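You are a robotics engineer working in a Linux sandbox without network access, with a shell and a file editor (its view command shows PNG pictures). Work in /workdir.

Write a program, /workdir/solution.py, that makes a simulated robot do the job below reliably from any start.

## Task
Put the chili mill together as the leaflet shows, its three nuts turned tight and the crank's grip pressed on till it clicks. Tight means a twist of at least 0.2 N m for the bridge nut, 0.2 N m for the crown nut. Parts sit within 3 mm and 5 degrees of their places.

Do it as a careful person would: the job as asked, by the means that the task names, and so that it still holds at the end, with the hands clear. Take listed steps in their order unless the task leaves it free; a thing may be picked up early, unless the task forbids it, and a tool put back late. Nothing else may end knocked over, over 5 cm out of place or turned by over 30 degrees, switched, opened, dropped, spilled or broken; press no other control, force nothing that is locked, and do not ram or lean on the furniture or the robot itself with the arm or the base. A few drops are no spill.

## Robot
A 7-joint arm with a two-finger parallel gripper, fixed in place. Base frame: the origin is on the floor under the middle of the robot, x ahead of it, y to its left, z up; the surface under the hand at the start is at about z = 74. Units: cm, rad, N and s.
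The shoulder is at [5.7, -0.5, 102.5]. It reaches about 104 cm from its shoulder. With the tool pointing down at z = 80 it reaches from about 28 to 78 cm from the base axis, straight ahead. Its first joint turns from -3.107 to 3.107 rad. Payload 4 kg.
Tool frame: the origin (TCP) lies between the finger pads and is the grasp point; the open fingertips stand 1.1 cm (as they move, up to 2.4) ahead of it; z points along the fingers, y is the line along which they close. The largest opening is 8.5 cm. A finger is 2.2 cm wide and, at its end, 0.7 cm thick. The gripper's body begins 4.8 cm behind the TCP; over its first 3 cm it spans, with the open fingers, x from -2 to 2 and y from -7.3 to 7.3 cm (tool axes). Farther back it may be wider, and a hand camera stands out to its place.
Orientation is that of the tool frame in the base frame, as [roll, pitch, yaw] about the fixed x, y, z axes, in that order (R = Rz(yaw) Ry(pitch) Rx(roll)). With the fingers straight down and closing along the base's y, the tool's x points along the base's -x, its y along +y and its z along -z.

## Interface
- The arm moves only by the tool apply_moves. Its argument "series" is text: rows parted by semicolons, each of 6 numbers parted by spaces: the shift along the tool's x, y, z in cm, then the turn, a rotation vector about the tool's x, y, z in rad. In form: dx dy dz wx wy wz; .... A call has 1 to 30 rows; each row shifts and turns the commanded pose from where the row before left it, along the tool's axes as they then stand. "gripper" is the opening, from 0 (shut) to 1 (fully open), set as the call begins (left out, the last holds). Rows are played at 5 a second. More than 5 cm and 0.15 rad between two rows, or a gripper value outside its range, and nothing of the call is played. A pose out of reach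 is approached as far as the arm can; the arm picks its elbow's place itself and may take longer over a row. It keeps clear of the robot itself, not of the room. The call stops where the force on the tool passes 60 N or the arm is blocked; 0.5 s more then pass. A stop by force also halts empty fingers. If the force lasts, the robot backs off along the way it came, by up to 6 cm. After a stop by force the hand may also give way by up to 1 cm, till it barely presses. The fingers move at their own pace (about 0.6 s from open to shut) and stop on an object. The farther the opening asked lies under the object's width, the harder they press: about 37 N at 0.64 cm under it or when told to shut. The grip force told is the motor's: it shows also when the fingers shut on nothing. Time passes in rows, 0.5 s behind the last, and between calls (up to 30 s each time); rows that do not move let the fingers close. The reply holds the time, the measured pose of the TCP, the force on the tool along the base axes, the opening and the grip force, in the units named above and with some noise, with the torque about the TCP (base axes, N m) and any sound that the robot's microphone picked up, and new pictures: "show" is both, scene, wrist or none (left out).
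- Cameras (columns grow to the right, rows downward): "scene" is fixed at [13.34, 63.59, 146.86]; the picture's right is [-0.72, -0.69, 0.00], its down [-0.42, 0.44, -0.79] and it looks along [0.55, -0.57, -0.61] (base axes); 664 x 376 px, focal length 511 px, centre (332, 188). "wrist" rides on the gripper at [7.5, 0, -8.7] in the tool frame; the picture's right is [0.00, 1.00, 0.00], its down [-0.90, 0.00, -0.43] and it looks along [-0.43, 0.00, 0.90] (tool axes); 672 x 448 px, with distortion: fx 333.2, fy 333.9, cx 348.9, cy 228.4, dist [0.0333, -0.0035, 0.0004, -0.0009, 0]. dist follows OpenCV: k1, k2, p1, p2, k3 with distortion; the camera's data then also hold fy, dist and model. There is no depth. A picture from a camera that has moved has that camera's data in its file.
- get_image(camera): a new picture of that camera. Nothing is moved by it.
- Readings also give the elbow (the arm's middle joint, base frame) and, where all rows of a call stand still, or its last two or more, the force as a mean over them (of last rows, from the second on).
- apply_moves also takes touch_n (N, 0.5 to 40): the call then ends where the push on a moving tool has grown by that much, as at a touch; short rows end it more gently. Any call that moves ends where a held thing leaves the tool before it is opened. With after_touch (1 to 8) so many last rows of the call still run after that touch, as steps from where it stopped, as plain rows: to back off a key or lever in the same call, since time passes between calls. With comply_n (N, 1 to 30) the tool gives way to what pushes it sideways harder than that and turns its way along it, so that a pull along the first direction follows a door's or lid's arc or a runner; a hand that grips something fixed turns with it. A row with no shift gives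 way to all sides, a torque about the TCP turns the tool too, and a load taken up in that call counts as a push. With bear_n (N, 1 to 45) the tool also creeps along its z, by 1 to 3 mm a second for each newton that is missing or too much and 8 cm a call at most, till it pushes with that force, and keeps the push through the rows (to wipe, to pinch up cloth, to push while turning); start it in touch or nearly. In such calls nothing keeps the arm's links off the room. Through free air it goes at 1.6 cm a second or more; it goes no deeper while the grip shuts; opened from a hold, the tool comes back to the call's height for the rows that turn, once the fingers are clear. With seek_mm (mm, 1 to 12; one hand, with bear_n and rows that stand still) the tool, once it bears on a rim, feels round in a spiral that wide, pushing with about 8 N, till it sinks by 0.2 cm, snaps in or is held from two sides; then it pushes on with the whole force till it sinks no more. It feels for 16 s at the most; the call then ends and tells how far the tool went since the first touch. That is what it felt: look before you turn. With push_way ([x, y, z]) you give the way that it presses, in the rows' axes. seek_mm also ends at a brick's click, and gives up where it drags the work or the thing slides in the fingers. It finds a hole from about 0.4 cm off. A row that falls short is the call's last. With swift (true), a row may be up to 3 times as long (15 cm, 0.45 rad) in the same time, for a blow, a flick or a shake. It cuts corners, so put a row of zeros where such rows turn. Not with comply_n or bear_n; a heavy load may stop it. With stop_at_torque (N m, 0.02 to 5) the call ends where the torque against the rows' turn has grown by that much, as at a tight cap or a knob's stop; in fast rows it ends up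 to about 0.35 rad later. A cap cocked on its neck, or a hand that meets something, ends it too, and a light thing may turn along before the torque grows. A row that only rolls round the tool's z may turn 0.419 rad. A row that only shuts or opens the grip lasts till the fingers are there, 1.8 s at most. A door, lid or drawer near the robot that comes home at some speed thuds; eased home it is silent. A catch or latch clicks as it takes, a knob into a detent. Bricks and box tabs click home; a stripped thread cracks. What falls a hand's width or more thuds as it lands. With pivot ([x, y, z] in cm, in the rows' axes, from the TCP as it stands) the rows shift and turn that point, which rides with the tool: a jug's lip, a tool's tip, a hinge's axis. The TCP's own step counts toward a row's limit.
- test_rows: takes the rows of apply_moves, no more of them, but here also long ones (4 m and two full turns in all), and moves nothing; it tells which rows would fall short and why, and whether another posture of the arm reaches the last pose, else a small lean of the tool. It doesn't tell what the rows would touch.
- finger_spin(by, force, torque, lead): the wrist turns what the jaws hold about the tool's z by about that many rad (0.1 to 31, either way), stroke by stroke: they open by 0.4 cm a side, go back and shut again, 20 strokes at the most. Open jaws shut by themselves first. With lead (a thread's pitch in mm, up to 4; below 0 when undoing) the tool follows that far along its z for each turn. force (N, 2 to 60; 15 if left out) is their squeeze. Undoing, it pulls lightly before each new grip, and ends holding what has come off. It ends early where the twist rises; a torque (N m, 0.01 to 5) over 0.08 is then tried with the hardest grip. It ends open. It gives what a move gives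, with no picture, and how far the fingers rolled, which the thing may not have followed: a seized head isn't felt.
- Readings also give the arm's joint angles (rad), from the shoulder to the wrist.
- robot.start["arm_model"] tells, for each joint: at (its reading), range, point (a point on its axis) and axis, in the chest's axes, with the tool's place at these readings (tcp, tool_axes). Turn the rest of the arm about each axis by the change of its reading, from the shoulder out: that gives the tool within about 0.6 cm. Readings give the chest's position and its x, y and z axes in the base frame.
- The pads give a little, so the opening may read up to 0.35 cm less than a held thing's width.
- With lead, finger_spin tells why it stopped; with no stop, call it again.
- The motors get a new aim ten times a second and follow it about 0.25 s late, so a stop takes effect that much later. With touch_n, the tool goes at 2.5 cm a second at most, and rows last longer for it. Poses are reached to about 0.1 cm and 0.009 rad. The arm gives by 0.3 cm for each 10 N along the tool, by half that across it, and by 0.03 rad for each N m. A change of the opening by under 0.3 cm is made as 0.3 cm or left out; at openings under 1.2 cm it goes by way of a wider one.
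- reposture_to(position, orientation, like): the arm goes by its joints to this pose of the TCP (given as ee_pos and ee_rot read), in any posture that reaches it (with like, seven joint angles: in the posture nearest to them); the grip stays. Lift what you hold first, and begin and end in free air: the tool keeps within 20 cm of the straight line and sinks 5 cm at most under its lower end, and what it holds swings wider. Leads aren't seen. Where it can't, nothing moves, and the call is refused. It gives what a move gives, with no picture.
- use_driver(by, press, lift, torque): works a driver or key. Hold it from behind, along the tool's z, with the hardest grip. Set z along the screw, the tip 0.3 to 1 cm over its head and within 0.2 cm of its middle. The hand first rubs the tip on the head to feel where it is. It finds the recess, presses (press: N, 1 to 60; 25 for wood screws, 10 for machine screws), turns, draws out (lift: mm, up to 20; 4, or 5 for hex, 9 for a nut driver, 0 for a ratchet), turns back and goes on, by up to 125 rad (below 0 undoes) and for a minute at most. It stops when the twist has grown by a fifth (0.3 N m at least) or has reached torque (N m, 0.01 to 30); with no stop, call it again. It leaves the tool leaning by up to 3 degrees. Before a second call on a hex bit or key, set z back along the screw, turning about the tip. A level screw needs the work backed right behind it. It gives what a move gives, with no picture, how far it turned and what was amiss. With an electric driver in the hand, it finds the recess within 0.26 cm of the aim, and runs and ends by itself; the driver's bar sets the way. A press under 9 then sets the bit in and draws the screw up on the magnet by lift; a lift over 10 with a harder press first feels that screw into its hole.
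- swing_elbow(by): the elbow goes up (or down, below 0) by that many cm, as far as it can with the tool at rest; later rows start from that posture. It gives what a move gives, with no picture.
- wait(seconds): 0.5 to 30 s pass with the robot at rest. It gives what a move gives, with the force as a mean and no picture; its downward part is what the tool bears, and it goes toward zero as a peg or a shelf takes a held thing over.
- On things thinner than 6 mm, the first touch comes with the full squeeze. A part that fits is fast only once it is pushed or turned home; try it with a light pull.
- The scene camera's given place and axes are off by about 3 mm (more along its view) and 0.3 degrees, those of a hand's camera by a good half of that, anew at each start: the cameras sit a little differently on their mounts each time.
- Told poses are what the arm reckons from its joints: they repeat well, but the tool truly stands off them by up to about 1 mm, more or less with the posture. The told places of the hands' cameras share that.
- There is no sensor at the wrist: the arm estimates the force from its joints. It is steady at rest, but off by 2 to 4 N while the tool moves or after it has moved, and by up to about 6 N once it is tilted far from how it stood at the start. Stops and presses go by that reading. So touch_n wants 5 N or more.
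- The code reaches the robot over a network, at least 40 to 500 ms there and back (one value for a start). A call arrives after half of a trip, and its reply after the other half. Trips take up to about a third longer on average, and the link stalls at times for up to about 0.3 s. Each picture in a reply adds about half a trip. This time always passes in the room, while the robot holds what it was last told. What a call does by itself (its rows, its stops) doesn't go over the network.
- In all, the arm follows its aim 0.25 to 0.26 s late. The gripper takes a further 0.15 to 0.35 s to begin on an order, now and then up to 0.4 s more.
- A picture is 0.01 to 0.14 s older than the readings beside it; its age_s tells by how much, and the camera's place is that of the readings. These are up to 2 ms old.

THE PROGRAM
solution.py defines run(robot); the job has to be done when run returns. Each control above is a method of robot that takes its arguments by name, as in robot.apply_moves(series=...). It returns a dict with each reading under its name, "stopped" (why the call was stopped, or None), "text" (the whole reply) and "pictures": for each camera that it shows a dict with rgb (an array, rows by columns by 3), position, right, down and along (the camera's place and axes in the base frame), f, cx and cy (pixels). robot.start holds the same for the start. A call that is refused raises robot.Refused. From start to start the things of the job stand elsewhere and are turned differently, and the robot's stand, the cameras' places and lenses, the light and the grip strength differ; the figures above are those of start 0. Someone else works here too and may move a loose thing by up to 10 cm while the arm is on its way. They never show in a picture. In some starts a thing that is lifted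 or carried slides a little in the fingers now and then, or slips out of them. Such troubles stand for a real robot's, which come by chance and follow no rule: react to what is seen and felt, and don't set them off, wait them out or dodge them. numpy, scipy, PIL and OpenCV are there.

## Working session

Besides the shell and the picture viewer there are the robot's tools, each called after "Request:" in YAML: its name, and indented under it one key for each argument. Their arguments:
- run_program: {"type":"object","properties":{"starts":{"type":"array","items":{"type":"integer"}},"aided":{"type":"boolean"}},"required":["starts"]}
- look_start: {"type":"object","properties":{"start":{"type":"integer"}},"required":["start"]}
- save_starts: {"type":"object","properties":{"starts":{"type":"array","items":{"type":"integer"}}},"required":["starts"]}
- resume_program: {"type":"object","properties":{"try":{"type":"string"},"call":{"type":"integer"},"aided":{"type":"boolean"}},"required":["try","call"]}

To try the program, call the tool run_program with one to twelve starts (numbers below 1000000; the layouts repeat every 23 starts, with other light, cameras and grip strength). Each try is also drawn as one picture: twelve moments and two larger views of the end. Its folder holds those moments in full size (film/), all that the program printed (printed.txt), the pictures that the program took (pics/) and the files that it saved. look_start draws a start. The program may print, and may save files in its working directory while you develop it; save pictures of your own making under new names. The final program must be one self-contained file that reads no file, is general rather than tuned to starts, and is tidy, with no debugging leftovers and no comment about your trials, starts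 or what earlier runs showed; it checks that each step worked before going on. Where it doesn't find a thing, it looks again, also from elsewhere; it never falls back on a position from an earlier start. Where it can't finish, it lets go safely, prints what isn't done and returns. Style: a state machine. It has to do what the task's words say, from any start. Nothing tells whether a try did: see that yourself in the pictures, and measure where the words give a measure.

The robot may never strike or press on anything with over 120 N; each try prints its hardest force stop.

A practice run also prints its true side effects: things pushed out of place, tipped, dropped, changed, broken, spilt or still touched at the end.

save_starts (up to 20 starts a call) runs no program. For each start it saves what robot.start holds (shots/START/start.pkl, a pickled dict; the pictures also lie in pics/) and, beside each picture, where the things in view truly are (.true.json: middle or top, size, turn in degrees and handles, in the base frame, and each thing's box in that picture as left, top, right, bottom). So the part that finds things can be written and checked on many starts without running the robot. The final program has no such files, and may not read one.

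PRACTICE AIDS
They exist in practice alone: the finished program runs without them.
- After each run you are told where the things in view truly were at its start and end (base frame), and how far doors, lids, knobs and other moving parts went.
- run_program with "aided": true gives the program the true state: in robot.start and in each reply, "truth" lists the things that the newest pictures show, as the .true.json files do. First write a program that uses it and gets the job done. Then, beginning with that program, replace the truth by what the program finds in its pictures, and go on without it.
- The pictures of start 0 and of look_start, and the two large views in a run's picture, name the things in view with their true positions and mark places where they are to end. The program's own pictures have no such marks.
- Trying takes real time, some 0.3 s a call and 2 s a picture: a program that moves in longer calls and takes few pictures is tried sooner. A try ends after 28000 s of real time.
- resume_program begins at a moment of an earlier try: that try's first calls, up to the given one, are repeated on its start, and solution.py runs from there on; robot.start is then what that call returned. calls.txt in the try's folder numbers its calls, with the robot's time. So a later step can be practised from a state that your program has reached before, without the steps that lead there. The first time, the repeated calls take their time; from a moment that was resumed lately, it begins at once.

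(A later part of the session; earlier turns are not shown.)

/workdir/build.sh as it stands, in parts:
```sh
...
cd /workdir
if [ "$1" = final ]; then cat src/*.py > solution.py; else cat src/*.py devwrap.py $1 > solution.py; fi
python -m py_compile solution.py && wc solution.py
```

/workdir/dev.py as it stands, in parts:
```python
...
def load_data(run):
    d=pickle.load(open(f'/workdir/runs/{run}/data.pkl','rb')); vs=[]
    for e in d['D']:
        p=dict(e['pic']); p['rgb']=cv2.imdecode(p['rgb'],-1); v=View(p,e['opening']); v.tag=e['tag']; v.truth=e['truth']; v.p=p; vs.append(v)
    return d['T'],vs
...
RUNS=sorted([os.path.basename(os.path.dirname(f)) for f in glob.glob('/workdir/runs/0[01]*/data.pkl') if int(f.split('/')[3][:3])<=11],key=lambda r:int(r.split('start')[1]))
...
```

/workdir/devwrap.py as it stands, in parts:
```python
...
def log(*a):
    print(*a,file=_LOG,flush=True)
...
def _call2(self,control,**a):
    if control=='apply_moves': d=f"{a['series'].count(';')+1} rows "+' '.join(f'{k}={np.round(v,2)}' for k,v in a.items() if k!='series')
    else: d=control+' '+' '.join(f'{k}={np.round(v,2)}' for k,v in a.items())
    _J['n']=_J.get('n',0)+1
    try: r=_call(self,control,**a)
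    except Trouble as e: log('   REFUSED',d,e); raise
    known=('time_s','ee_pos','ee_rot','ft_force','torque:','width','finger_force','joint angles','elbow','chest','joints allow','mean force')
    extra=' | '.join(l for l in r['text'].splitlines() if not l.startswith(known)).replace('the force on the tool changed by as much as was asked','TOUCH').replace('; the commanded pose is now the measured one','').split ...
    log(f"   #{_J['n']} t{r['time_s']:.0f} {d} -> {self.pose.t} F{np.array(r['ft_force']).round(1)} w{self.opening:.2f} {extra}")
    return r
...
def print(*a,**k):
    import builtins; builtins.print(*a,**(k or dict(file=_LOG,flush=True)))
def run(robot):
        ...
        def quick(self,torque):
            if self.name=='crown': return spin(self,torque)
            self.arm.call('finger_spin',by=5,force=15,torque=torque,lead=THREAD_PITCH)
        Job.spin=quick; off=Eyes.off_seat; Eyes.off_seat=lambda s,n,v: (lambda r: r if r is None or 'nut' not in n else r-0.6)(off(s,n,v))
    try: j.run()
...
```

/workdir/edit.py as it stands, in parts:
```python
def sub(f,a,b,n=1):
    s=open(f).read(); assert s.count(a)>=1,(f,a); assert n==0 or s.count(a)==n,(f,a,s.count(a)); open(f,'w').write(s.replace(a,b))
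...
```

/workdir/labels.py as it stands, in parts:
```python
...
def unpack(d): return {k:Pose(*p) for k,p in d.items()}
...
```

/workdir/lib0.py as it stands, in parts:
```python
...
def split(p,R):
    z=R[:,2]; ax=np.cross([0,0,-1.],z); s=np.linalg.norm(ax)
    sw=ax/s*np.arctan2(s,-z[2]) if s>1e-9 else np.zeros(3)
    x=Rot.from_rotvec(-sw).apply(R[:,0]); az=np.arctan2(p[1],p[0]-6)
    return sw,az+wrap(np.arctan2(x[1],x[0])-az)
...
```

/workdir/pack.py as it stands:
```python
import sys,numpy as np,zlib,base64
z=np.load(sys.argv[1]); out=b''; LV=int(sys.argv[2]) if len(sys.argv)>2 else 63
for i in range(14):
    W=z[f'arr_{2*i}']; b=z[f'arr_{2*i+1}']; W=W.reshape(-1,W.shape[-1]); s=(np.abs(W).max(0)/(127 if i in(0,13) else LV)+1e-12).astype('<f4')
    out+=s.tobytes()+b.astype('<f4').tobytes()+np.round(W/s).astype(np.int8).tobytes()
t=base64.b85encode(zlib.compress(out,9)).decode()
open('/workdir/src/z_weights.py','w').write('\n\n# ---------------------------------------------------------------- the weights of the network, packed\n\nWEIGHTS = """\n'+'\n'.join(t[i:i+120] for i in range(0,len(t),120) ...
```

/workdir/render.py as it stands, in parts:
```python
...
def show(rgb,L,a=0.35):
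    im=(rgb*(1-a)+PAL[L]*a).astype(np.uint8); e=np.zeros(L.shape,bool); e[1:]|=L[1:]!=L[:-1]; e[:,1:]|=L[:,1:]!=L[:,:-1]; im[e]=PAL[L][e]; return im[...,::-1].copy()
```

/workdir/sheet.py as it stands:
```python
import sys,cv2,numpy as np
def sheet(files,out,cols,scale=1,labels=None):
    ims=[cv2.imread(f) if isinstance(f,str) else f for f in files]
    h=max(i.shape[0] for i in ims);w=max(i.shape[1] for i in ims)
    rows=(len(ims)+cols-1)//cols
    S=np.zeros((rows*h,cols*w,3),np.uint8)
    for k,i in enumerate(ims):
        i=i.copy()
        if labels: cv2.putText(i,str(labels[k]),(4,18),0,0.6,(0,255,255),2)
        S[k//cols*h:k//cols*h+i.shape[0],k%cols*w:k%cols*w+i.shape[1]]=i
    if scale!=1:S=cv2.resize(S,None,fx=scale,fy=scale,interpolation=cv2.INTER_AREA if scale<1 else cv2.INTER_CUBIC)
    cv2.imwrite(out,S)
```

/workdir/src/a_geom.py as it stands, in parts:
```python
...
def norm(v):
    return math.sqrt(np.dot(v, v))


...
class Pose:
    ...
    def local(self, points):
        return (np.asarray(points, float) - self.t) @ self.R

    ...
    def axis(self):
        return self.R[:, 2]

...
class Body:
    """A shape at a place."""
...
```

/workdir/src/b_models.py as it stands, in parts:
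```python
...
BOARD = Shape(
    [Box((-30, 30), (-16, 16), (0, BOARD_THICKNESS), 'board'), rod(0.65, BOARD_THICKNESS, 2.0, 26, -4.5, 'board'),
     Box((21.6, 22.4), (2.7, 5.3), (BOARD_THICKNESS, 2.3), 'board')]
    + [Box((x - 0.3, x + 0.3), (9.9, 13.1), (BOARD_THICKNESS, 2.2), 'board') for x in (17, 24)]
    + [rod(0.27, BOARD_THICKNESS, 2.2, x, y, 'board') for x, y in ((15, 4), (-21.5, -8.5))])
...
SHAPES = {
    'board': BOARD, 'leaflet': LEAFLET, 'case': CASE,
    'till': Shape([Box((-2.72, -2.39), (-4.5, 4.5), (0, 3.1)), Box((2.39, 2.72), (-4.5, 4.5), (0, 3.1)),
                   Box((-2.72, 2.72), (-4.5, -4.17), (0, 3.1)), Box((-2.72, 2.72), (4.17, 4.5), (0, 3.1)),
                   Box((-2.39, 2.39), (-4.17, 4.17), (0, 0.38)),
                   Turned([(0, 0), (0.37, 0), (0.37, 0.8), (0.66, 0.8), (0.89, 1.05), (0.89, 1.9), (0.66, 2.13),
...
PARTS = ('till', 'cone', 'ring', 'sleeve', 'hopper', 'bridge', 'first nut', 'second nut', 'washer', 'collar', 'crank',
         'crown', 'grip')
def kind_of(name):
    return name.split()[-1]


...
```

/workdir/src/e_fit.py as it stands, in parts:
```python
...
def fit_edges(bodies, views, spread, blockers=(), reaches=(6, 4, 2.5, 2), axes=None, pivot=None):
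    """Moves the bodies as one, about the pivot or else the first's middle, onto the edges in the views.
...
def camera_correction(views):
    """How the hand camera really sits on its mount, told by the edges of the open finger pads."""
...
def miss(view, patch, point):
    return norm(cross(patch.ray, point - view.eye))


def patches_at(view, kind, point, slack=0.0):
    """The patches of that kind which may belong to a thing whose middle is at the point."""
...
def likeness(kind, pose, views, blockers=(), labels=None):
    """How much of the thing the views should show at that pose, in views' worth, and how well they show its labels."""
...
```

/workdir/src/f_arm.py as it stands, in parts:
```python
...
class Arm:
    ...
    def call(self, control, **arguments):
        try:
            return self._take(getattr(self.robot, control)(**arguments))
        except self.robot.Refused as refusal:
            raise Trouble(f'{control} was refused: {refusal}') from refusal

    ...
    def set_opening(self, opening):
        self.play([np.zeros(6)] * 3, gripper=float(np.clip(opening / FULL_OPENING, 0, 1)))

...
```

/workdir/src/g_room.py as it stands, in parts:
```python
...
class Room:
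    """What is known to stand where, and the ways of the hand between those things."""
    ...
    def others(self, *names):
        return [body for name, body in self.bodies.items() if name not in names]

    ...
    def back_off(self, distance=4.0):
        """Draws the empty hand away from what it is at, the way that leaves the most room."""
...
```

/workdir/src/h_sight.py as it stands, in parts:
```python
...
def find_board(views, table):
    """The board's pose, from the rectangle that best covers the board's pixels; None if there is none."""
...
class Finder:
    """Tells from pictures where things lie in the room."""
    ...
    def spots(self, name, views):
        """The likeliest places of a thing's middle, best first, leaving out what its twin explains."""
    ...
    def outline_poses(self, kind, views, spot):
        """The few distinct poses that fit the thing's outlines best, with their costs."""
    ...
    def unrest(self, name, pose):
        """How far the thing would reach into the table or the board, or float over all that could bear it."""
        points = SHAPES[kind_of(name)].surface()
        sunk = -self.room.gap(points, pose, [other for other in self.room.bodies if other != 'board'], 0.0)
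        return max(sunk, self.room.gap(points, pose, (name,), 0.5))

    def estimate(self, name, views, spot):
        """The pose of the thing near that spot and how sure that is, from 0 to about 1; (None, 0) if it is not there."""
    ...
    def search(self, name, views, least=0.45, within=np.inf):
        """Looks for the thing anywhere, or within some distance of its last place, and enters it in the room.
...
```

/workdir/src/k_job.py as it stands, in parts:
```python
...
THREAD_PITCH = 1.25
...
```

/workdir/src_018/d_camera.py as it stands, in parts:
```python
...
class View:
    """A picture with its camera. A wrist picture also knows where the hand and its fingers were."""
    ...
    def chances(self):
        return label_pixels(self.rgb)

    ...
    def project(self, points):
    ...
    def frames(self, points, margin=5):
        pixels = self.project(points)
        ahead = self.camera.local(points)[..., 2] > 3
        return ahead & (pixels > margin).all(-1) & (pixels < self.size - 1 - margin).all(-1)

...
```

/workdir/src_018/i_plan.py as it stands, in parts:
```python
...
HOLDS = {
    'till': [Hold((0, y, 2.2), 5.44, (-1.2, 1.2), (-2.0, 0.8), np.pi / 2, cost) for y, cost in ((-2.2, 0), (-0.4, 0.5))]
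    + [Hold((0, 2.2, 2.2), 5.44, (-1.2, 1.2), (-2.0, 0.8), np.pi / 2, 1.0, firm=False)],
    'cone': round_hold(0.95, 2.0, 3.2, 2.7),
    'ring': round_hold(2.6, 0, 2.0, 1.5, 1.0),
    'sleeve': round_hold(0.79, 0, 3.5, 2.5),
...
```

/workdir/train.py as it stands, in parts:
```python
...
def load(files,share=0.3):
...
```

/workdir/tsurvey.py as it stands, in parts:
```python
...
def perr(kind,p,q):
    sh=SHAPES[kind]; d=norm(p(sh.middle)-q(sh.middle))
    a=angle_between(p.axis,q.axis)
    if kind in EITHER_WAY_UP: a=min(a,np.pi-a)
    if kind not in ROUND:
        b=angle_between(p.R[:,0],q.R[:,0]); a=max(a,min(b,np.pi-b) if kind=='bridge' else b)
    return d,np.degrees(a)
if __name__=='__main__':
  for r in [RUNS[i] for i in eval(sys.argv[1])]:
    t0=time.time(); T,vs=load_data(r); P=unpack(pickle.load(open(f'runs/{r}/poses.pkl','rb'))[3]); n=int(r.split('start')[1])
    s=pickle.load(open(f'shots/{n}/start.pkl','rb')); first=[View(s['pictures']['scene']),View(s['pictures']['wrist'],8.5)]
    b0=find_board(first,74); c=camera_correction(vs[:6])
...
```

```bash
cd /workdir; export OPENBLAS_NUM_THREADS=1; python - <<'E'
from edit import *
sub('devwrap.py',"""            self.arm.call('finger_spin',by=5,force=15,torque=torque,lead=THREAD_PITCH)
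""","""            self.arm.call('finger_spin',by=5,force=15,torque=torque,lead=THREAD_PITCH); self.arm.set_opening(HOLDS[kind_of(self.name)][0].width + 1.3); self.room.back_off(); return True
""")
sub('devwrap.py',"""    known=('time_s',""","""    if control=='finger_spin' and not _J.get('keys'): _J['keys']=1; log('KEYS',list(r))
    known=('time_s',""")
E
cat edit.py; (timeout 560 python tplan.py "range(23)" 2>&1 | cut -c1-420)
```

```text
def sub(f,a,b,n=1):
    s=open(f).read(); assert s.count(a)>=1,(f,a); assert n==0 or s.count(a)==n,(f,a,s.count(a)); open(f,'w').write(s.replace(a,b))
def between(f,a,b,new):
    "replaces from marker a up to (not including) marker b"
    s=open(f).read(); i=s.index(a); j=s.index(b,i+1) if b else len(s); open(f,'w').write(s[:i]+new+s[j:])
G,B,H,C,F,A,R,S,P,E,J=[f'/workdir/src/{n}.py' for n in 'a_geom b_models c_hand d_camera e_fit f_arm g_room h_sight i_plan j_eyes k_job'.split()]
0 14s grip p40 c0.6+2.8+0.3 e0.0
1 14s **till NONE shift (0, array([36., 38., 74.]), array([0., 0., 1.])) way ['crown']; ring p24 c0.8+0.1+1.8 e1.2 t4
2 14s till p16 c0.5+1.9+0.5 e5.4; ring p40 c1.0+0.5+1.1 e0.3 t4; **grip NONE shift (90, array([50., 16., 77.]), array([1., 0., 0.])) way []
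3 15s **crank NONE shift (24, array([59., 13., 75.]), array([0., 0., 1.])) way []; grip p56 c1.1+0.8+0.8 e0.0
4 14s ring p24 c0.8+0.5+1.8 e1.2 t6; grip p-56 c0.9+0.6+1.9 e0.0
case to [63.992 19.075 75.12 ] 179.67016601687453 ['cone'] 0.852877140045166
[58.05   6.267 75.2  ]
case to [63.992 19.075 75.12 ] 179.67016601687453 [] 1.5887174606323242
0.8377580409572782 [ 0.167  0.719 -0.675] [74.605 17.804 85.43 ] 0.7512545016086357 6.058793783187866
5 17s **till NONE shift (0, array([36., 40., 74.]), array([0., 0., 1.])) way ['hopper']; ring p24 c0.8+0.2+1.8 e1.2 t4
6 15s **till NONE shift (0, array([ 36., -18.,  74.]), array([0., 0., 1.])) way ['second nut']; cone p24 c1.1+1.5+0.5 e0.0; grip p-56 c0.9+1.0+2.3 e0.0
7 17s **till NONE shift (0, array([ 52., -16.,  75.]), array([0., 0., 1.])) way ['grip']; ring p32 c1.5+0.4+1.0 e0.3 t6; grip p56 c1.1+1.4+0.8 e0.0
8 13s ring p40 c1.0+0.5+1.1 e0.3 t5; bridge p32 c1.0+1.7+0.4 e0.0; **second nut NONE shift (-48, array([ 48., -25.,  75.]), array([0., 0., 1.])) way []; **crown NONE shift (16, array([ 40., -33.,  75.]), array([0., 0., 1.])) way []; grip p56 c0.9+0.9+0.9 e0.0
9 12s 
10 9s ring p40 c1.0+0.5+1.1 e0.3 t4; sleeve p56 c1.4+0.4+1.1 e0.0; grip p56 c1.1+1.1+0.9 e0.0
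11 12s ring p40 c1.0+0.5+1.1 e0.3 t4; crank p24 c1.0+2.9+0.2 e0.0; grip p56 c0.9+2.1+0.9 e0.0
12 15s **till NONE shift (0, array([57.,  2., 75.]), array([0., 0., 1.])) way ['sleeve']; ring p40 c1.0+0.5+1.2 e0.3 t4; **crown NONE shift (145, array([ 50., -34.,  76.]), array([1., 0., 0.])) way []
13 14s **till NONE shift (0, array([36., 18., 74.]), array([0., 0., 1.])) way ['crown']; grip p-56 c1.1+2.0+2.3 e0.0
14 10s cone p24 c0.6+1.2+0.7 e0.0; grip p-56 c1.3+3.4+1.6 e0.0
15 12s ring p40 c1.0+0.4+1.2 e0.3 t4; **sleeve NONE shift (-90, array([65.,  5., 76.]), array([-1.,  0.,  0.])) way []; **grip NONE shift (90, array([ 50., -31.,  77.]), array([1., 0., 0.])) way []
16 12s ring p40 c1.0+0.5+1.1 e0.3 t4
17 16s ring p32 c1.5+0.3+1.1 e0.3 t6; grip p-56 c1.1+2.9+2.3 e0.0
18 13s grip p-48 c0.8+1.1+1.7 e0.0
19 16s **till NONE shift (0, array([59., 17., 75.]), array([0., 0., 1.])) way ['second nut']; ring p32 c1.5+0.3+1.0 e0.3 t6; grip p-48 c0.8+1.2+1.9 e0.0
20 13s ring p32 c1.5+0.2+1.0 e0.3 t4; bridge p32 c1.0+1.7+0.4 e0.0; grip p-32 c0.5+1.8+1.9 e0.0
21 14s till p0 c0.0+0.3+2.5 e4.8; crank p-8 c0.5+2.4+0.4 e0.0
22 13s ring p40 c1.0+0.5+1.2 e0.3 t5; **grip NONE shift (-90, array([49., 41., 77.]), array([-1.,  0.,  0.])) way []
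```

```bash
cd /workdir; export OPENBLAS_NUM_THREADS=1; (timeout 560 python tsurvey.py "range(23)" 2>&1 | cut -c1-300); tail -1 train3.log
```

```text
010_start0 7.6s board0 1; board 0.21 0.2; grip 0.21 179
009_start1 8.5s board0 1; board 0.31 0.4; till 0.22 17; cone 0.06 9; collar 0.16 30; crank 0.27 2; crown 0.25 0; grip 0.32 23
010_start2 8.0s board0 1; board 0.07 0.1; cone MISSING
010_start3 8.4s board0 0; board 0.15 0.0; till 0.41 175
010_start4 7.0s board0 1; board 0.16 0.0; grip 0.13 15
010_start5 6.8s board0 1; board 0.23 0.2; grip 0.21 179
010_start6 8.1s board0 0; board 0.14 0.1; crank 0.46 11
010_start7 8.0s board0 1; board 0.18 0.0; bridge 0.14 10; second nut 0.60 18
009_start8 9.0s board0 1; board 0.14 0.0; second nut 0.29 178
010_start9 7.2s board0 1; board 0.21 0.1; till 0.43 0
010_start10 8.4s board0 1; board 0.13 0.0
010_start11 7.6s board0 0; board 0.16 0.3; bridge 0.15 10
010_start12 8.6s board0 1; board 0.14 0.2; till 0.34 10; second nut 0.29 0; crank 0.29 3
010_start13 8.1s board0 0; board 0.19 0.1
011_start14 8.8s board0 1; board 0.18 0.1
011_start15 8.4s board0 1; board 0.19 0.0
011_start16 7.6s board0 1; board 0.14 0.0
011_start17 7.8s board0 0; board 0.15 0.0
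011_start18 7.1s board0 0; board 0.22 0.1; second nut 0.41 0; grip 0.49 1
011_start19 7.7s board0 1; board 0.10 0.2; crank 0.41 7; crown 0.04 22; grip 0.30 2
011_start20 7.2s board0 1; board 0.11 0.0; till 0.19 179; collar 0.70 0; crank MISSING; grip 0.15 179
011_start21 6.6s board0 1; board 0.24 0.0; second nut MISSING
011_start22 7.1s board0 1; board 0.15 0.0; first nut 0.40 0; grip 0.14 179
54500 6257 0.2011 [92, 93, 88, 80, 81, 63, 54, 85, 65, 57, 73, 75, 91, 86, 62, 70, 76, 64, 87, 89, 52]
```

```bash
cd /workdir; cat > waittrain.sh <<'E'
while pgrep -f "train.py net" >/dev/null; do sleep 5; done; tail -2 /workdir/train3.log
E
sh waittrain.sh
```

```text
Still running in the background as job /tmp/bash_jobs.1000/7d36ce6d4f46 (pid 8825).
```

```bash
cd /workdir; export OPENBLAS_NUM_THREADS=1; tail -4 train3.log; cp src/z_weights.py z_weights_net2.py; python pack.py net3.npz; wc src/z_weights.py; (timeout 500 python tsurvey.py "range(23)" 2>&1 | cut -c1-300)
```

```text
68500 7868 0.1828 [93, 93, 84, 86, 88, 69, 57, 88, 75, 59, 78, 73, 90, 89, 70, 67, 82, 65, 87, 92, 55]
69000 7928 0.1858 [95, 94, 86, 87, 86, 70, 56, 88, 69, 65, 73, 70, 90, 87, 68, 72, 84, 68, 88, 91, 55]
69500 7989 0.1777 [93, 94, 88, 85, 87, 71, 55, 90, 71, 59, 68, 74, 91, 87, 68, 66, 82, 69, 87, 90, 58]
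70000 8047 0.1795 [93, 94, 91, 85, 85, 69, 57, 90, 71, 66, 77, 73, 90, 88, 69, 66, 78, 69, 86, 92, 58]
111320
   934    940 112371 src/z_weights.py
010_start0 8.0s board0 1; board 0.21 0.2; till 0.34 12
009_start1 10.5s board0 1; board 0.31 0.4; till 0.26 1; cone MISSING; crown 0.25 0
010_start2 8.3s board0 1; board 0.07 0.1; cone MISSING
010_start3 9.9s board0 0; board 0.15 0.0; till 0.44 174; crank 0.41 4; grip 0.48 10
010_start4 7.0s board0 1; board 0.16 0.0; till 0.28 3
010_start5 7.5s board0 1; board 0.23 0.2; grip 0.20 179
010_start6 8.2s board0 0; board 0.14 0.1; crank 0.40 7
010_start7 7.8s board0 1; board 0.18 0.0; bridge 0.15 10; second nut 0.72 0
009_start8 8.4s board0 1; board 0.14 0.0; second nut 0.15 131
010_start9 7.6s board0 1; board 0.21 0.1
010_start10 8.4s board0 1; board 0.13 0.0; sleeve MISSING
010_start11 7.6s board0 0; board 0.16 0.3; bridge 0.15 10
010_start12 8.6s board0 1; board 0.14 0.2; till 0.30 5; second nut 0.31 0; crank 0.28 3
010_start13 7.4s board0 0; board 0.19 0.1
011_start14 8.3s board0 1; board 0.18 0.1; cone MISSING; grip 0.40 1
011_start15 8.3s board0 1; board 0.19 0.0; till 0.52 7; grip 0.13 180
011_start16 7.7s board0 1; board 0.14 0.0; till 0.15 6
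011_start17 7.4s board0 0; board 0.15 0.0
011_start18 8.0s board0 0; board 0.22 0.1; second nut 0.84 0; crank MISSING; grip 0.60 7
011_start19 7.4s board0 1; board 0.10 0.2; crank MISSING; crown 0.15 22; grip 0.30 3
011_start20 7.7s board0 1; board 0.11 0.0; collar 0.59 0; grip 0.15 179
011_start21 9.1s board0 1; board 0.24 0.0; second nut MISSING
011_start22 7.8s board0 1; board 0.15 0.0; second nut 0.52 0; grip 0.13 179
```

```bash
cd /workdir; export OPENBLAS_NUM_THREADS=1; cat > tmiss.py <<'E'
from tsurvey import *
import dev
def setup(i):
    r=RUNS[i]; T,vs=load_data(r); P=unpack(pickle.load(open(f'runs/{r}/poses.pkl','rb'))[3]); n=int(r.split('start')[1])
    s=pickle.load(open(f'shots/{n}/start.pkl','rb')); first=[View(s['pictures']['scene'])]
    c=camera_correction(vs[:6])
    for v in vs[:6]: v.camera=v.told@c
    views=vs[:6]+first[:1]; room=Room(None); b=find_board(vs[:6],74); b,sh=fit_edges([Body(BOARD,b)],vs[:6],[1,1,.3,0,0,.05],reaches=(12,8,4,2)); room.bodies['board']=Body(BOARD,b); F=Finder(room)
    return room,F,views,P
if __name__=='__main__':
  rows=[]
  for i,name in [(1,'cone'),(2,'cone'),(14,'cone'),(10,'sleeve'),(18,'crank'),(19,'crank'),(21,'second nut')]:
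    room,F,views,P=setup(i)
    for nm in ('leaflet','case')+PARTS[:PARTS.index(name)]: F.search(nm,views)
    k=kind_of(name); tp=[P[q] for q in (['nutA','nutB'] if k=='nut' else [k])]
    if k=='nut': tp=[max(tp,key=lambda p:norm(p.t-room.bodies['first nut'].pose.t))]
    mid=tp[0](SHAPES[k].middle); print(i,name,'true',mid.round(1),tp[0].axis.round(2),'board local',room.bodies['board'].pose.local(mid).round(1))
    for sp in F.spots(name,views):
        p,m=F.estimate(name,views,sp); print('   spot',sp.round(1),round(m,2),p and perr(k,p,tp[0]))
    ims=[]
    for v in views:
        if v.frames(mid,0):
            u=v.project(mid).astype(int); im=np.pad(v.rgb,((40,40),(40,40),(0,0))); lb=np.pad(show(v.rgb,np.kron(v.chances.argmax(-1),np.ones((2,2),int))),((40,40),(40,40),(0,0)))
            ims+= [cv2.resize(a[u[1]:u[1]+80,u[0]:u[0]+80],(120,120)) for a in (im,lb)]
    ims=(ims+[np.zeros((120,120,3),np.uint8)]*12)[:12]; rows.append(np.hstack(ims))
  cv2.imwrite('v/miss.png',np.vstack(rows)[...,::-1])
E
python tmiss.py
```

```text
1 cone true [55.9 45.6 76.3] [-0.    0.52  0.85] board local [-31.3  -3.9   2.4]
   spot [55.5 44.4 76.2] 0.0 None
   spot [49.  -2.  76.2] 0.0 None
   spot [63.2  2.  76.2] 0.0 None
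   spot [57.3  7.1 92.2] 0.0 None
2 cone true [61.3 21.1 76.1] [0.   0.44 0.9 ] board local [-31.9  -3.9   2.2]
   spot [61.2 20.9 76.2] 0.0 None
14 cone true [80.8 13.  76.8] [-0. -0.  1.] board local [-3.9 15.6  3. ]
   spot [80.1 13.3 76.2] 0.25 (0.1015150521606867, np.float64(5.780085925330453e-07))
10 sleeve true [41.3 -4.1 74.8] [1.   0.05 0.  ] board local [-21.8 -18.9   0.9]
   spot [41.8 -4.3 76.4] 0.0 None
18 crank true [ 64.2 -29.1  75.4] [-0.12 -0.04  0.99] board local [33.5  3.9  1.6]
   spot [ 64.2 -27.9  76.4] 0.0 None
   spot [75.1 60.2 76.4] 0.0 None
19 crank true [ 65.5 -35.9  75.4] [ 0.07 -0.09  0.99] board local [35.1  5.2  1.5]
   spot [ 63.8 -32.7  76.4] 0.31 (0.8987706607636005, np.float64(5.963172357566569))
21 second nut true [ 55.4 -32.1  75. ] [-0.01 -0.43  0.9 ] board local [ 31.2 -10.    1.1]
   spot [ 55.3 -32.6  75.4] 0.0 None
```

View /workdir/v/miss.png

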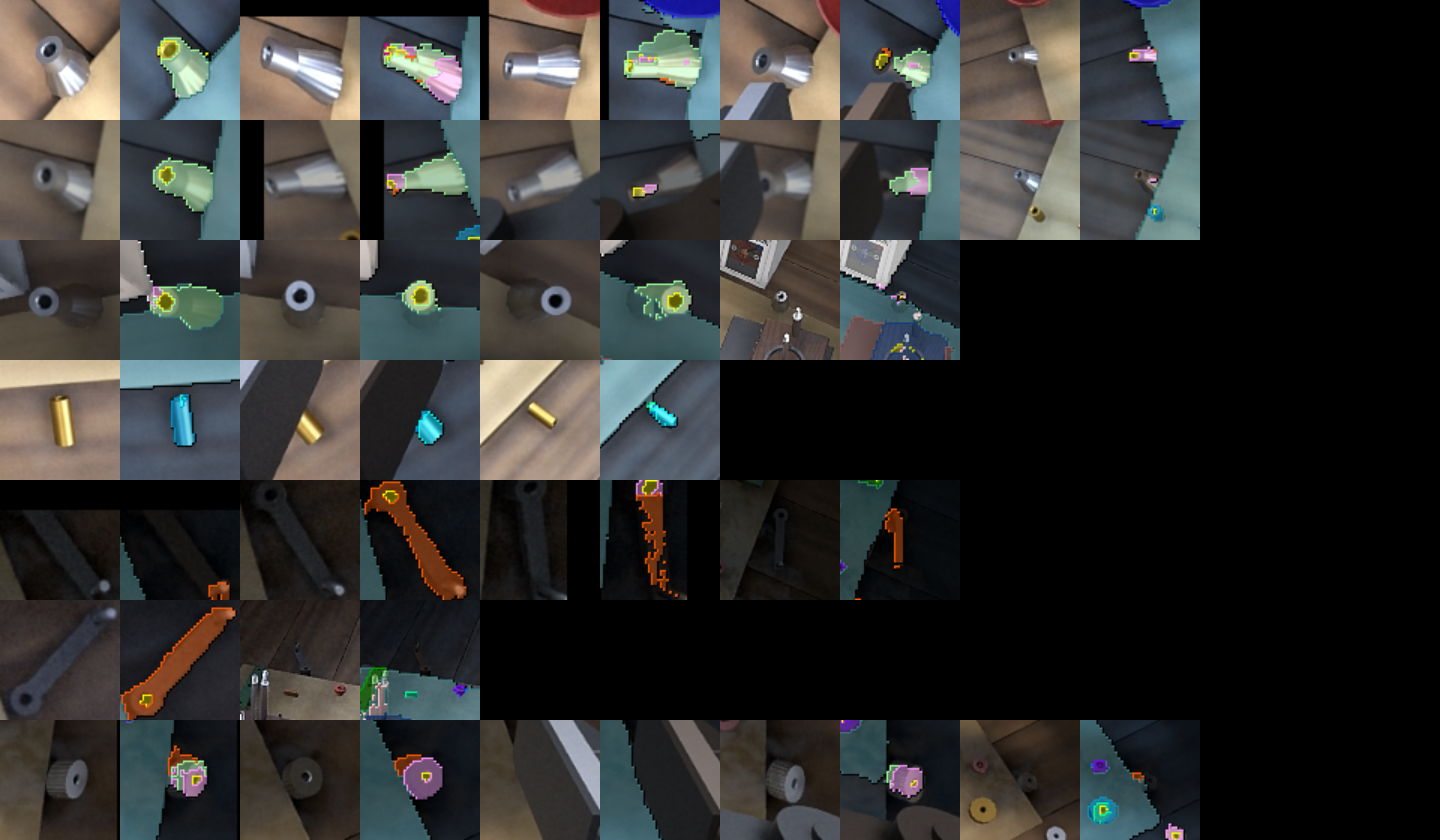

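```bash
cd /workdir; export OPENBLAS_NUM_THREADS=1; cat src/e_fit.py; sed -n 60,177p src/d_camera.py
```

```text
# ---------------------------------------------------------------- fitting shapes to the edges in pictures

def seen_edges(view, body, blockers=()):
    """The edge points of a body that the view shows, and their tangents."""
    eye = body.pose.local(view.eye)
    points, tangents, shown = body.shape.all_edges(eye)
    shown &= view.frames(body.pose(points))
    shown[shown] = ~body.shape.hides(points[shown], eye)
    shown[shown] = view.shows(body.pose(points[shown]), blockers)
    return body.pose(points[shown]), tangents[shown] @ body.pose.R.T


def edge_normals(view, points, tangents):
    pixels = view.project(points)
    return pixels, unit(view.project(points + 0.01 * tangents) - pixels)[:, ::-1] * (1, -1)


def match_edges(view, points, tangents, pivot, reach):
    """For each edge point: its pixel offset, the trust in it, and how it follows a nudge about the pivot."""
    if not len(points):
        return np.zeros(0), np.zeros(0), np.zeros((0, 6))
    pixels, normals = edge_normals(view, points, tangents)
    slopes = np.stack([((view.project(points + 0.01 * e) - pixels) * normals).sum(1) / 0.01 for e in np.eye(3)], 1)
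    return (*view.nearest_edges(pixels, normals, reach), np.c_[slopes, np.cross(points - pivot, slopes)])


def pull_to_edges(edges_at, pose, spread, reaches, axes=None):
    """Moves a pose till the edges that edges_at(pose) lists, as (view, points, tangents), lie on those in the views.

    spread is how far the pose may be off: three shifts and three turns along the axes (those of the base if None).
    Returns the pose and the share of the edges that the pictures bear out.
    """
    frame = np.kron(np.eye(2), np.eye(3) if axes is None else axes)
    stiffness = frame @ np.diag(1 / np.maximum(spread, 1e-5) ** 2) @ frame.T
    first, share = pose, 0.0
    for reach in reaches:
        matches = [match_edges(*edges, pose.t, reach) for edges in edges_at(pose)]
        offsets, trust, slopes = map(np.concatenate, zip(*matches))
        step, drift = np.zeros(6), pose.step_from(first)
        for width in np.geomspace(0.6, 0.25, 5) * reach:
            weights = 0.5 * trust / (1 + ((offsets - slopes @ step) / width) ** 2) ** 2
            step = np.linalg.solve(slopes.T @ (slopes * weights[:, None]) + stiffness,
                                   slopes.T @ (weights * offsets) - stiffness @ drift)
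        pose = pose.nudged(step)
        share = float((trust * np.exp(-((offsets - slopes @ step) / 0.9) ** 2)).sum() / (len(trust) + 5))
    return pose, share


def fit_edges(bodies, views, spread, blockers=(), reaches=(6, 4, 2.5, 2), axes=None, pivot=None):
    """Moves the bodies as one, about the pivot or else the first's middle, onto the edges in the views.

    Returns the first's pose and the share of the edges that the pictures bear out.
    """
    pivot = Pose(bodies[0].middle if pivot is None else pivot)
    riding = [Body(body.shape, pivot.inverse() @ body.pose) for body in bodies]

    def edges_at(pose):
        placed = [Body(body.shape, pose @ body.pose) for body in riding]
        return [(view, *seen_edges(view, body, [b for b in placed if b is not body] + list(blockers)))
                for view in views for body in placed]

    pose, share = pull_to_edges(edges_at, pivot, spread, reaches, axes)
    return pose @ riding[0].pose, share


def camera_correction(views):
    """How the hand camera really sits on its mount, told by the edges of the open finger pads."""
    view = copy.copy(views[0])
    view.tones, view.camera = np.mean([v.tones for v in views], axis=0), CAMERA_MOUNT
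    lines = [(np.linspace(a, b, count) * flip, np.tile(unit(np.subtract(b, a)) * flip, (count, 1)))
             for a, b, count in PAD_LINES for flip in ((1, 1, 1), (1, -1, 1))]
    points, tangents = map(np.concatenate, zip(*lines))
    shifts = np.array(list(itertools.product(np.arange(-0.72, 0.73, 0.06), repeat=3)))
    pixels = view.project(points + shifts[:, None]).astype(np.float32)
    normals = edge_normals(view, points, tangents)[1].astype(np.float32)
    steps = np.subtract(*[cv2.remap(view.tones, pixels + side * normals, None, cv2.INTER_LINEAR) for side in (1, -1)])
    rough = Pose(shifts[np.minimum(np.linalg.norm(steps, axis=2), 0.3).mean(1).argmax()])
    pose, _ = pull_to_edges(lambda p: [(view, p(points), tangents)], rough, [0.2] * 3 + [0.002] * 3, (3, 2, 2))
    return CAMERA_MOUNT.inverse() @ pose.inverse() @ CAMERA_MOUNT


# ---------------------------------------------------------------- fitting shapes to labelled outlines

def miss(view, patch, point):
    return norm(cross(patch.ray, point - view.eye))


def patches_at(view, kind, point, slack=0.0):
    """The patches of that kind which may belong to a thing whose middle is at the point."""
    shape = SHAPES[kind]
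    near = sorted((p for p in view.patches(labels_of(kind)) if miss(view, p, point) < shape.reach + slack),
                  key=lambda p: miss(view, p, point))
    if kind == 'nut':
        return near[:1]
    return [p for p in near if p.area > 0.12 * max(other.area for other in near)]


def touching_planes(view, patches, point):
    """Planes through the eye that touch the patches: rows of normal, offset, tolerance and whether it may be cut."""
    rays, cut = np.concatenate([p.rays for p in patches]), np.concatenate([p.cut for p in patches])
    middle = unit(rays.mean(0))
    ways = circle(14) @ swing(UP, middle).T
    extent = rays / (rays @ middle)[:, None] @ ways.T
    normals = unit(ways - extent.max(0)[:, None] * middle)
    tolerance = 0.03 + norm(point - view.eye) / view.focal[0] + (0 if view.tool else 0.4)
    return np.c_[normals, normals @ view.eye, np.full(len(ways), tolerance), cut[extent.argmax(0)]]


def fit_outline(shape, rotations, planes, guess, spread):
    """For each rotation, the pose in which the shape best touches the planes, and its cost.

    guess and spread tell where the shape's middle is thought to be.
    """
    normals, offsets, widths, loose = planes[:, :3], planes[:, 3], planes[:, 4], planes[:, 5] > 0
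    corners = (shape.corners - shape.middle).astype(np.float32)
    reach = np.concatenate([(corners @ (normals @ some).swapaxes(1, 2).astype(np.float32)).max(1)
                            for some in np.array_split(rotations, len(rotations) // 100 + 1)])
    wanted = offsets - reach - normals @ guess
    stiffness = np.diag(1 / np.square(spread))
    weights = np.where(loose, 0.03, 1.0) / widths ** 2 * np.ones_like(wanted)
    outer = (normals[:, :, None] * normals[:, None]).reshape(-1, 9)
    for _ in range(7):
        shifts = np.linalg.solve((weights @ outer).reshape(-1, 3, 3) + stiffness, ((weights * wanted) @ normals)[..., None])[..., 0]
        errors = (shifts @ normals.T - wanted) / widths
        share = np.where(loose & (errors > 0), 0.03, 1.0)
        weights = share / (1 + (errors / 1.5) ** 2) / widths ** 2
    costs = (share * np.log1p((errors / 1.5) ** 2)).sum(1) + 0.4 * np.einsum('hi,ij,hj->h', shifts, stiffness, shifts)
    return guess + shifts - rotations @ shape.middle, costs


@functools.lru_cache(None)
def attitudes(kind):
    """The orientations in which a thing of that kind may lie."""
    def leaning(tilts, step):
        return [turn(tilt * way) for tilt in tilts for way in circle(max(1, round(2 * np.pi * np.sin(tilt) / step)))]

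    if kind in ROUND:
        return np.array(leaning(np.radians(np.arange(0, 91 if kind in EITHER_WAY_UP else 181, 7.5)), 0.14))
    yaws = [about_z(angle) for angle in np.radians(np.arange(0, 360, 6))]
    if kind in ('case', 'leaflet'):
        return np.array(yaws)
    long_side = np.eye(3)[SHAPES[kind].half.argmax()]
    rolled = [turn(angle * long_side) for angle in np.radians(np.arange(45, 316, 22.5))]
    return np.array([yaw @ lean for yaw in yaws for lean in leaning(np.radians([0, 8, 16, 24]), 0.19) + rolled])


def likeness(kind, pose, views, blockers=(), labels=None):
    """How much of the thing the views should show at that pose, in views' worth, and how well they show its labels."""
    body = Body(CASE_BLOCK if kind == 'case' else SHAPES[kind], pose)
    inside = body.shape.surface(0.4 if body.shape.reach < 4 else round(body.shape.reach / 10, 1))
    inside = pose(inside[::len(inside) // 60 + 1] * 0.94 + body.shape.middle * 0.06)
    labels = labels or labels_of(kind) + ('bore',) + ('rods',) * (kind == 'case')
    chances = np.concatenate([view.chance(inside[view.shows(inside, blockers)], labels) for view in views])
    return len(chances) / len(inside), float(chances.sum() / (len(chances) + 2))


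def telltale(kind, pose, views):
    """Evidence, from -1 to 1, that the thing is this way round: its one bore, its knob or its wooden top."""
    marks = {'crown': ((0, 0, 0), -UP, 'bore'), 'grip': ((0, 0, 0), -UP, 'bore'),
             'crank': ((0, 0, PIN_FOOT), UP, 'bore'), 'till': ((0, -6.0, 2.2), UP, 'knob'),
             'case': ((0, 4.3, CASE_TOP), UP, 'wood')}
    if kind not in marks:
        return 0.0
    spot, facing, label = marks[kind]
    points = pose(spot + 0.12 * circle(4))
    weights = np.array([max(0, unit(v.eye - points[0]) @ pose.R @ facing - 0.25) * v.shows(points).all() for v in views])
    votes = np.array([2 * v.chance(points, (label,)).max() - 1 for v in views])
    return float(weights @ votes / (weights.sum() + 0.15))
        self.ray = view.rays(self.pixel)[0]


class View:
    """A picture with its camera. A wrist picture also knows where the hand and its fingers were."""

    def __init__(self, picture, opening=None, correction=None):
        self.rgb = np.ascontiguousarray(picture['rgb'], np.uint8)
        self.size = np.array(self.rgb.shape[1::-1])
        self.focal = np.array([picture['f'], picture.get('fy', picture['f'])], float)
        self.centre = np.array([picture['cx'], picture['cy']], float)
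        self.lens = np.array(picture.get('dist', np.zeros(5)), float)
        axes = np.c_[picture['right'], picture['down'], picture['along']]
        self.told = Pose(picture['position'], Rotation.from_matrix(axes).as_matrix())
        self.camera = self.told @ (correction or Pose())
        self.opening = opening
        self.tool = None if opening is None else self.told @ CAMERA_MOUNT.inverse()
        self._patches = {}

    @property
    def eye(self):
        return self.camera.t

    def tones(self):
        return cv2.GaussianBlur(np.log(self.rgb.astype(np.float32) + 25), (0, 0), 0.7)

    def chances(self):
        return label_pixels(self.rgb)

    def screened(self):
        """At half size, the pixels at the frame's border or near the fingers."""
        mask = np.pad(np.zeros(self.size[::-1] // 2 - 2, np.uint8), 1, constant_values=1)
        for shape in fingers(self.opening) if self.tool else ():
            for solid in shape.solids:
                corners = (self.project(self.tool(solid.corners)) / 2).astype(np.int32)
                cv2.fillConvexPoly(mask, cv2.convexHull(corners), 1)
        return mask

    def project(self, points):
        p = self.camera.local(points)
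        depth = np.maximum(p[..., 2], 0.5)
        x, y = np.clip(p[..., 0] / depth, -2, 2), np.clip(p[..., 1] / depth, -2, 2)
        k1, k2, p1, p2 = self.lens[:4]
        r2 = x * x + y * y
        gain = 1 + k1 * r2 + k2 * r2 * r2
        return np.stack([x * gain + 2 * p1 * x * y + p2 * (r2 + 2 * x * x),
                         y * gain + 2 * p2 * x * y + p1 * (r2 + 2 * y * y)], -1) * self.focal + self.centre

    def rays(self, pixels):
        matrix = np.array([[self.focal[0], 0, self.centre[0]], [0, self.focal[1], self.centre[1]], [0, 0, 1]])
        flat = cv2.undistortPoints(np.asarray(pixels, float).reshape(-1, 1, 2), matrix, self.lens)[:, 0]
        return unit(np.c_[flat, np.ones(len(flat))] @ self.camera.R.T)

    def on_level(self, ray, height):
        return self.eye + ray * (height - self.eye[2]) / min(ray[2], -0.05)

    def frames(self, points, margin=5):
        pixels = self.project(points)
        ahead = self.camera.local(points)[..., 2] > 3
        return ahead & (pixels > margin).all(-1) & (pixels < self.size - 1 - margin).all(-1)

    def shows(self, points, blockers=()):
        """Which points are in the frame and behind neither the fingers nor one of the blockers."""
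        shown = self.frames(points)
        own = [Body(shape, self.tool) for shape in fingers(self.opening)] if self.tool else []
        for body in own + list(blockers):
            if shown.any():
                shown[shown] = ~body.hides(points[shown], self.eye)
        return shown

    def chance(self, points, labels):
        """The chance that each point's pixel shows one of the labels."""
        rows, columns = self.chances.shape[:2]
        u, v = np.moveaxis((self.project(points) / 2 + 0.25).astype(int), -1, 0)
        return self.chances[np.clip(v, 0, rows - 1), np.clip(u, 0, columns - 1)][..., label_numbers(labels)].sum(-1) / 255

    def patches(self, labels):
        """The patches that show any of the labels."""
        if labels not in self._patches:
            own, bore = self.chances[..., label_numbers(labels)].sum(-1, dtype=np.uint8), self.chances[..., -1]
            harmless = self.chances[..., label_numbers(('other', 'board', 'bore'))].sum(-1, dtype=np.uint8)
            foreign = cv2.erode((own + harmless < 110).astype(np.uint8), np.ones((2, 2)))
            cut = cv2.dilate(foreign | self.screened, np.ones((5, 5)))
            mask = cv2.resize(own + bore * (cv2.dilate(own, np.ones((5, 5))) > 128), None, fx=2, fy=2) > 127
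            outlines = cv2.findContours(mask.astype(np.uint8), cv2.RETR_EXTERNAL, cv2.CHAIN_APPROX_NONE)[0]
            self._patches[labels] = [Patch(self, o[:, 0], cv2.contourArea(o), cut[o[:, 0, 1] // 2, o[:, 0, 0] // 2] > 0)
                                     for o in outlines if cv2.contourArea(o) > 20]
        return self._patches[labels]

    def nearest_edges(self, pixels, normals, reach):
        """Searches along each normal: the offset of the best edge in pixels and how far to trust it."""
        steps = np.arange(-reach - 1, reach + 1.01, 0.5)
        line = pixels[:, None] + normals[:, None] * steps[:, None]
        sideways = 1.2 * normals[:, None, ::-1] * (1, -1)
        profile = sum(cv2.remap(self.tones, (line + k * sideways).astype(np.float32), None, cv2.INTER_LINEAR,
                                borderMode=cv2.BORDER_REPLICATE) for k in (-1, 0, 1)) / 3
        slope = np.linalg.norm(profile[:, 2:] - profile[:, :-2], axis=2)
        before, at, after, steps = slope[:, :-2], slope[:, 1:-1], slope[:, 2:], steps[2:-2]
        merit = np.where((at >= before) & (at > after), at * np.exp(-0.5 * (steps / (0.6 * reach)) ** 2), 0)
        best = np.arange(len(merit)), merit.argmax(1)
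        bend = np.minimum(before[best] - 2 * at[best] + after[best], -1e-6)
        trust = np.clip((at[best] - 0.035) / 0.12, 0, 1) * (merit[best] > 0)
        return steps[best[1]] + np.clip(0.25 * (before[best] - after[best]) / bend, -0.5, 0.5), trust


def viewpoint(target, distance, azimuth, elevation, roll=0.0, row=0.0):
    """The tool pose whose camera sees the target from that side.

    With roll 0 the fingers lie on the upper side of the line of sight; row lifts the target in the picture (rad).
    """
    level = np.array([np.cos(azimuth), np.sin(azimuth), 0])
    along = -level * np.cos(elevation) - UP * np.sin(elevation)
    right = np.cross(level, UP)
    axes = np.c_[right, np.cross(along, right), along] @ about_z(roll) @ turn([-row, 0, 0])
    return Pose(target - along * distance, axes) @ CAMERA_MOUNT.inverse()
```

```bash
cd /workdir; export OPENBLAS_NUM_THREADS=1; cat > t1.py <<'E'
from tmiss import *
for i,name in [(10,'sleeve'),(2,'cone'),(1,'cone'),(14,'cone'),(18,'crank'),(19,'crank'),(21,'second nut')]:
    room,F,views,P=setup(i)
    for nm in ('leaflet','case')+PARTS[:PARTS.index(name)]: F.search(nm,views)
    k=kind_of(name); tp=[P[q] for q in (['nutA','nutB'] if k=='nut' else [k])]
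    if k=='nut': tp=[max(tp,key=lambda p:norm(p.t-room.bodies['first nut'].pose.t))]
    sp=F.spots(name,views)[0]; mid=tp[0](SHAPES[k].middle)
    print(i,name,'true likeness',np.round(likeness(k,tp[0],views,room.others(name)),2),[np.round(likeness(k,tp[0],[v],room.others(name)),2).tolist() for v in views],'unrest',round(F.unrest(name,tp[0]),2))
    print('  patches',[[ (round(miss(v,p,sp),1),int(p.area)) for p in patches_at(v,k,sp,0.9)] for v in views])
    for p,c in F.outline_poses(k,views,sp): print('   ',np.round(perr(k,p,tp[0]),2),round(c,2),np.round(likeness(k,p,views,room.others(name)),2))
E
python t1.py
```

```text
10 sleeve true likeness [2.68 0.35] [[1.0, 0.6], [0.45, 0.1], [0.0, 0.0], [0.0, 0.0], [0.0, 0.0], [0.23, 0.45], [1.0, 0.15]] unrest 0.03
  patches [[(0.0, 319)], [], [], [], [], [(1.8, 88)], []]
    [ 0.54 60.08] 0.23 [2.51 0.38]
    [ 0.92 22.49] 0.23 [2.77 0.35]
    [0.11 1.05] 0.44 [2.72 0.37]
    [0.13 5.05] 0.44 [2.7  0.36]
    [ 1.33 89.97] 0.67 [2.17 0.43]
2 cone true likeness [3.84 0.4 ] [[1.0, 0.8], [0.91, 0.46], [0.0, 0.0], [0.0, 0.0], [0.0, 0.0], [0.93, 0.27], [1.0, 0.02]] unrest 0.0
  patches [[(0.0, 864)], [(0.9, 527)], [], [], [], [(0.3, 62)], []]
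    [ 1.94 71.03] 1.35 [3.85 0.42]
    [  2.26 101.42] 1.38 [3.85 0.42]
    [ 2.48 85.56] 1.41 [3.69 0.41]
    [ 1.52 54.69] 1.44 [3.87 0.42]
    [ 0.34 26.14] 1.6 [3.95 0.4 ]
1 cone true likeness [4.85 0.43] [[1.0, 0.7], [1.0, 0.35], [0.0, 0.0], [0.0, 0.0], [1.0, 0.56], [0.85, 0.34], [1.0, 0.13]] unrest 0.05
  patches [[(0.9, 701)], [(1.3, 285)], [], [], [(1.3, 944)], [(0.0, 115), (1.3, 58)], []]
    [  0.92 113.13] 0.89 [4.87 0.43]
    [ 1.09 53.74] 0.89 [4.64 0.42]
    [  1.01 133.86] 0.9 [4.76 0.42]
    [ 0.72 38.17] 0.91 [4.73 0.43]
    [ 0.38 31.49] 0.93 [4.73 0.43]
14 cone true likeness [4.25 0.47] [[0.18, 0.01], [0.0, 0.0], [0.07, 0.02], [1.0, 0.69], [1.0, 0.53], [1.0, 0.61], [1.0, 0.11]] unrest 0.17
  patches [[], [], [], [(0.4, 808)], [(1.0, 298)], [(1.2, 449)], []]
    [0.04 0.  ] 1.19 [4.27 0.45]
    [ 0.33 22.5 ] 1.19 [4.18 0.46]
    [  1.05 172.5 ] 1.25 [3.45 0.42]
    [  0.99 165.  ] 1.27 [3.76 0.44]
18 crank true likeness [3.52 0.51] [[0.0, 0.0], [0.0, 0.0], [0.54, 0.2], [1.0, 0.75], [0.98, 0.39], [0.0, 0.0], [1.0, 0.51]] unrest 0.02
  patches [[], [], [(4.6, 129)], [(0.6, 1385)], [(0.2, 507)], [], [(0.0, 216)]]
    [ 0.53 30.04] 1.65 [3.41 0.48]
    [  1.86 161.84] 1.66 [3.54 0.46]
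    [ 0.73 31.03] 1.66 [3.44 0.47]
    [ 0.82 25.95] 1.7 [3.46 0.48]
19 crank true likeness [3.17 0.56] [[0.0, 0.0], [0.17, 0.03], [0.52, 0.81], [1.0, 0.92], [0.5, 0.58], [0.0, 0.0], [0.98, 0.08]] unrest 0.03
  patches [[], [], [(0.0, 958)], [(3.0, 1514)], [(0.8, 624)], [], []]
    [ 1.13 20.16] 0.64 [3.   0.55]
    [0.85 9.39] 0.64 [2.94 0.56]
    [  1.12 172.96] 0.71 [2.56 0.52]
    [  0.51 173.17] 0.75 [3.13 0.58]
21 second nut true likeness [3.12 0.39] [[0.0, 0.0], [1.0, 0.35], [1.0, 0.71], [0.0, 0.0], [0.12, 0.34], [0.0, 0.0], [1.0, 0.08]] unrest 0.03
  patches [[], [(0.0, 174)], [(0.3, 448)], [], [(0.3, 246)], [], []]
    [ 0.61 19.52] 0.62 [3.25 0.42]
    [  0.48 160.48] 0.62 [3.35 0.45]
    [  0.76 149.01] 0.65 [3.38 0.41]
    [ 0.26 16.04] 0.66 [3.23 0.42]
    [ 0.67 25.65] 0.72 [3.15 0.38]
```

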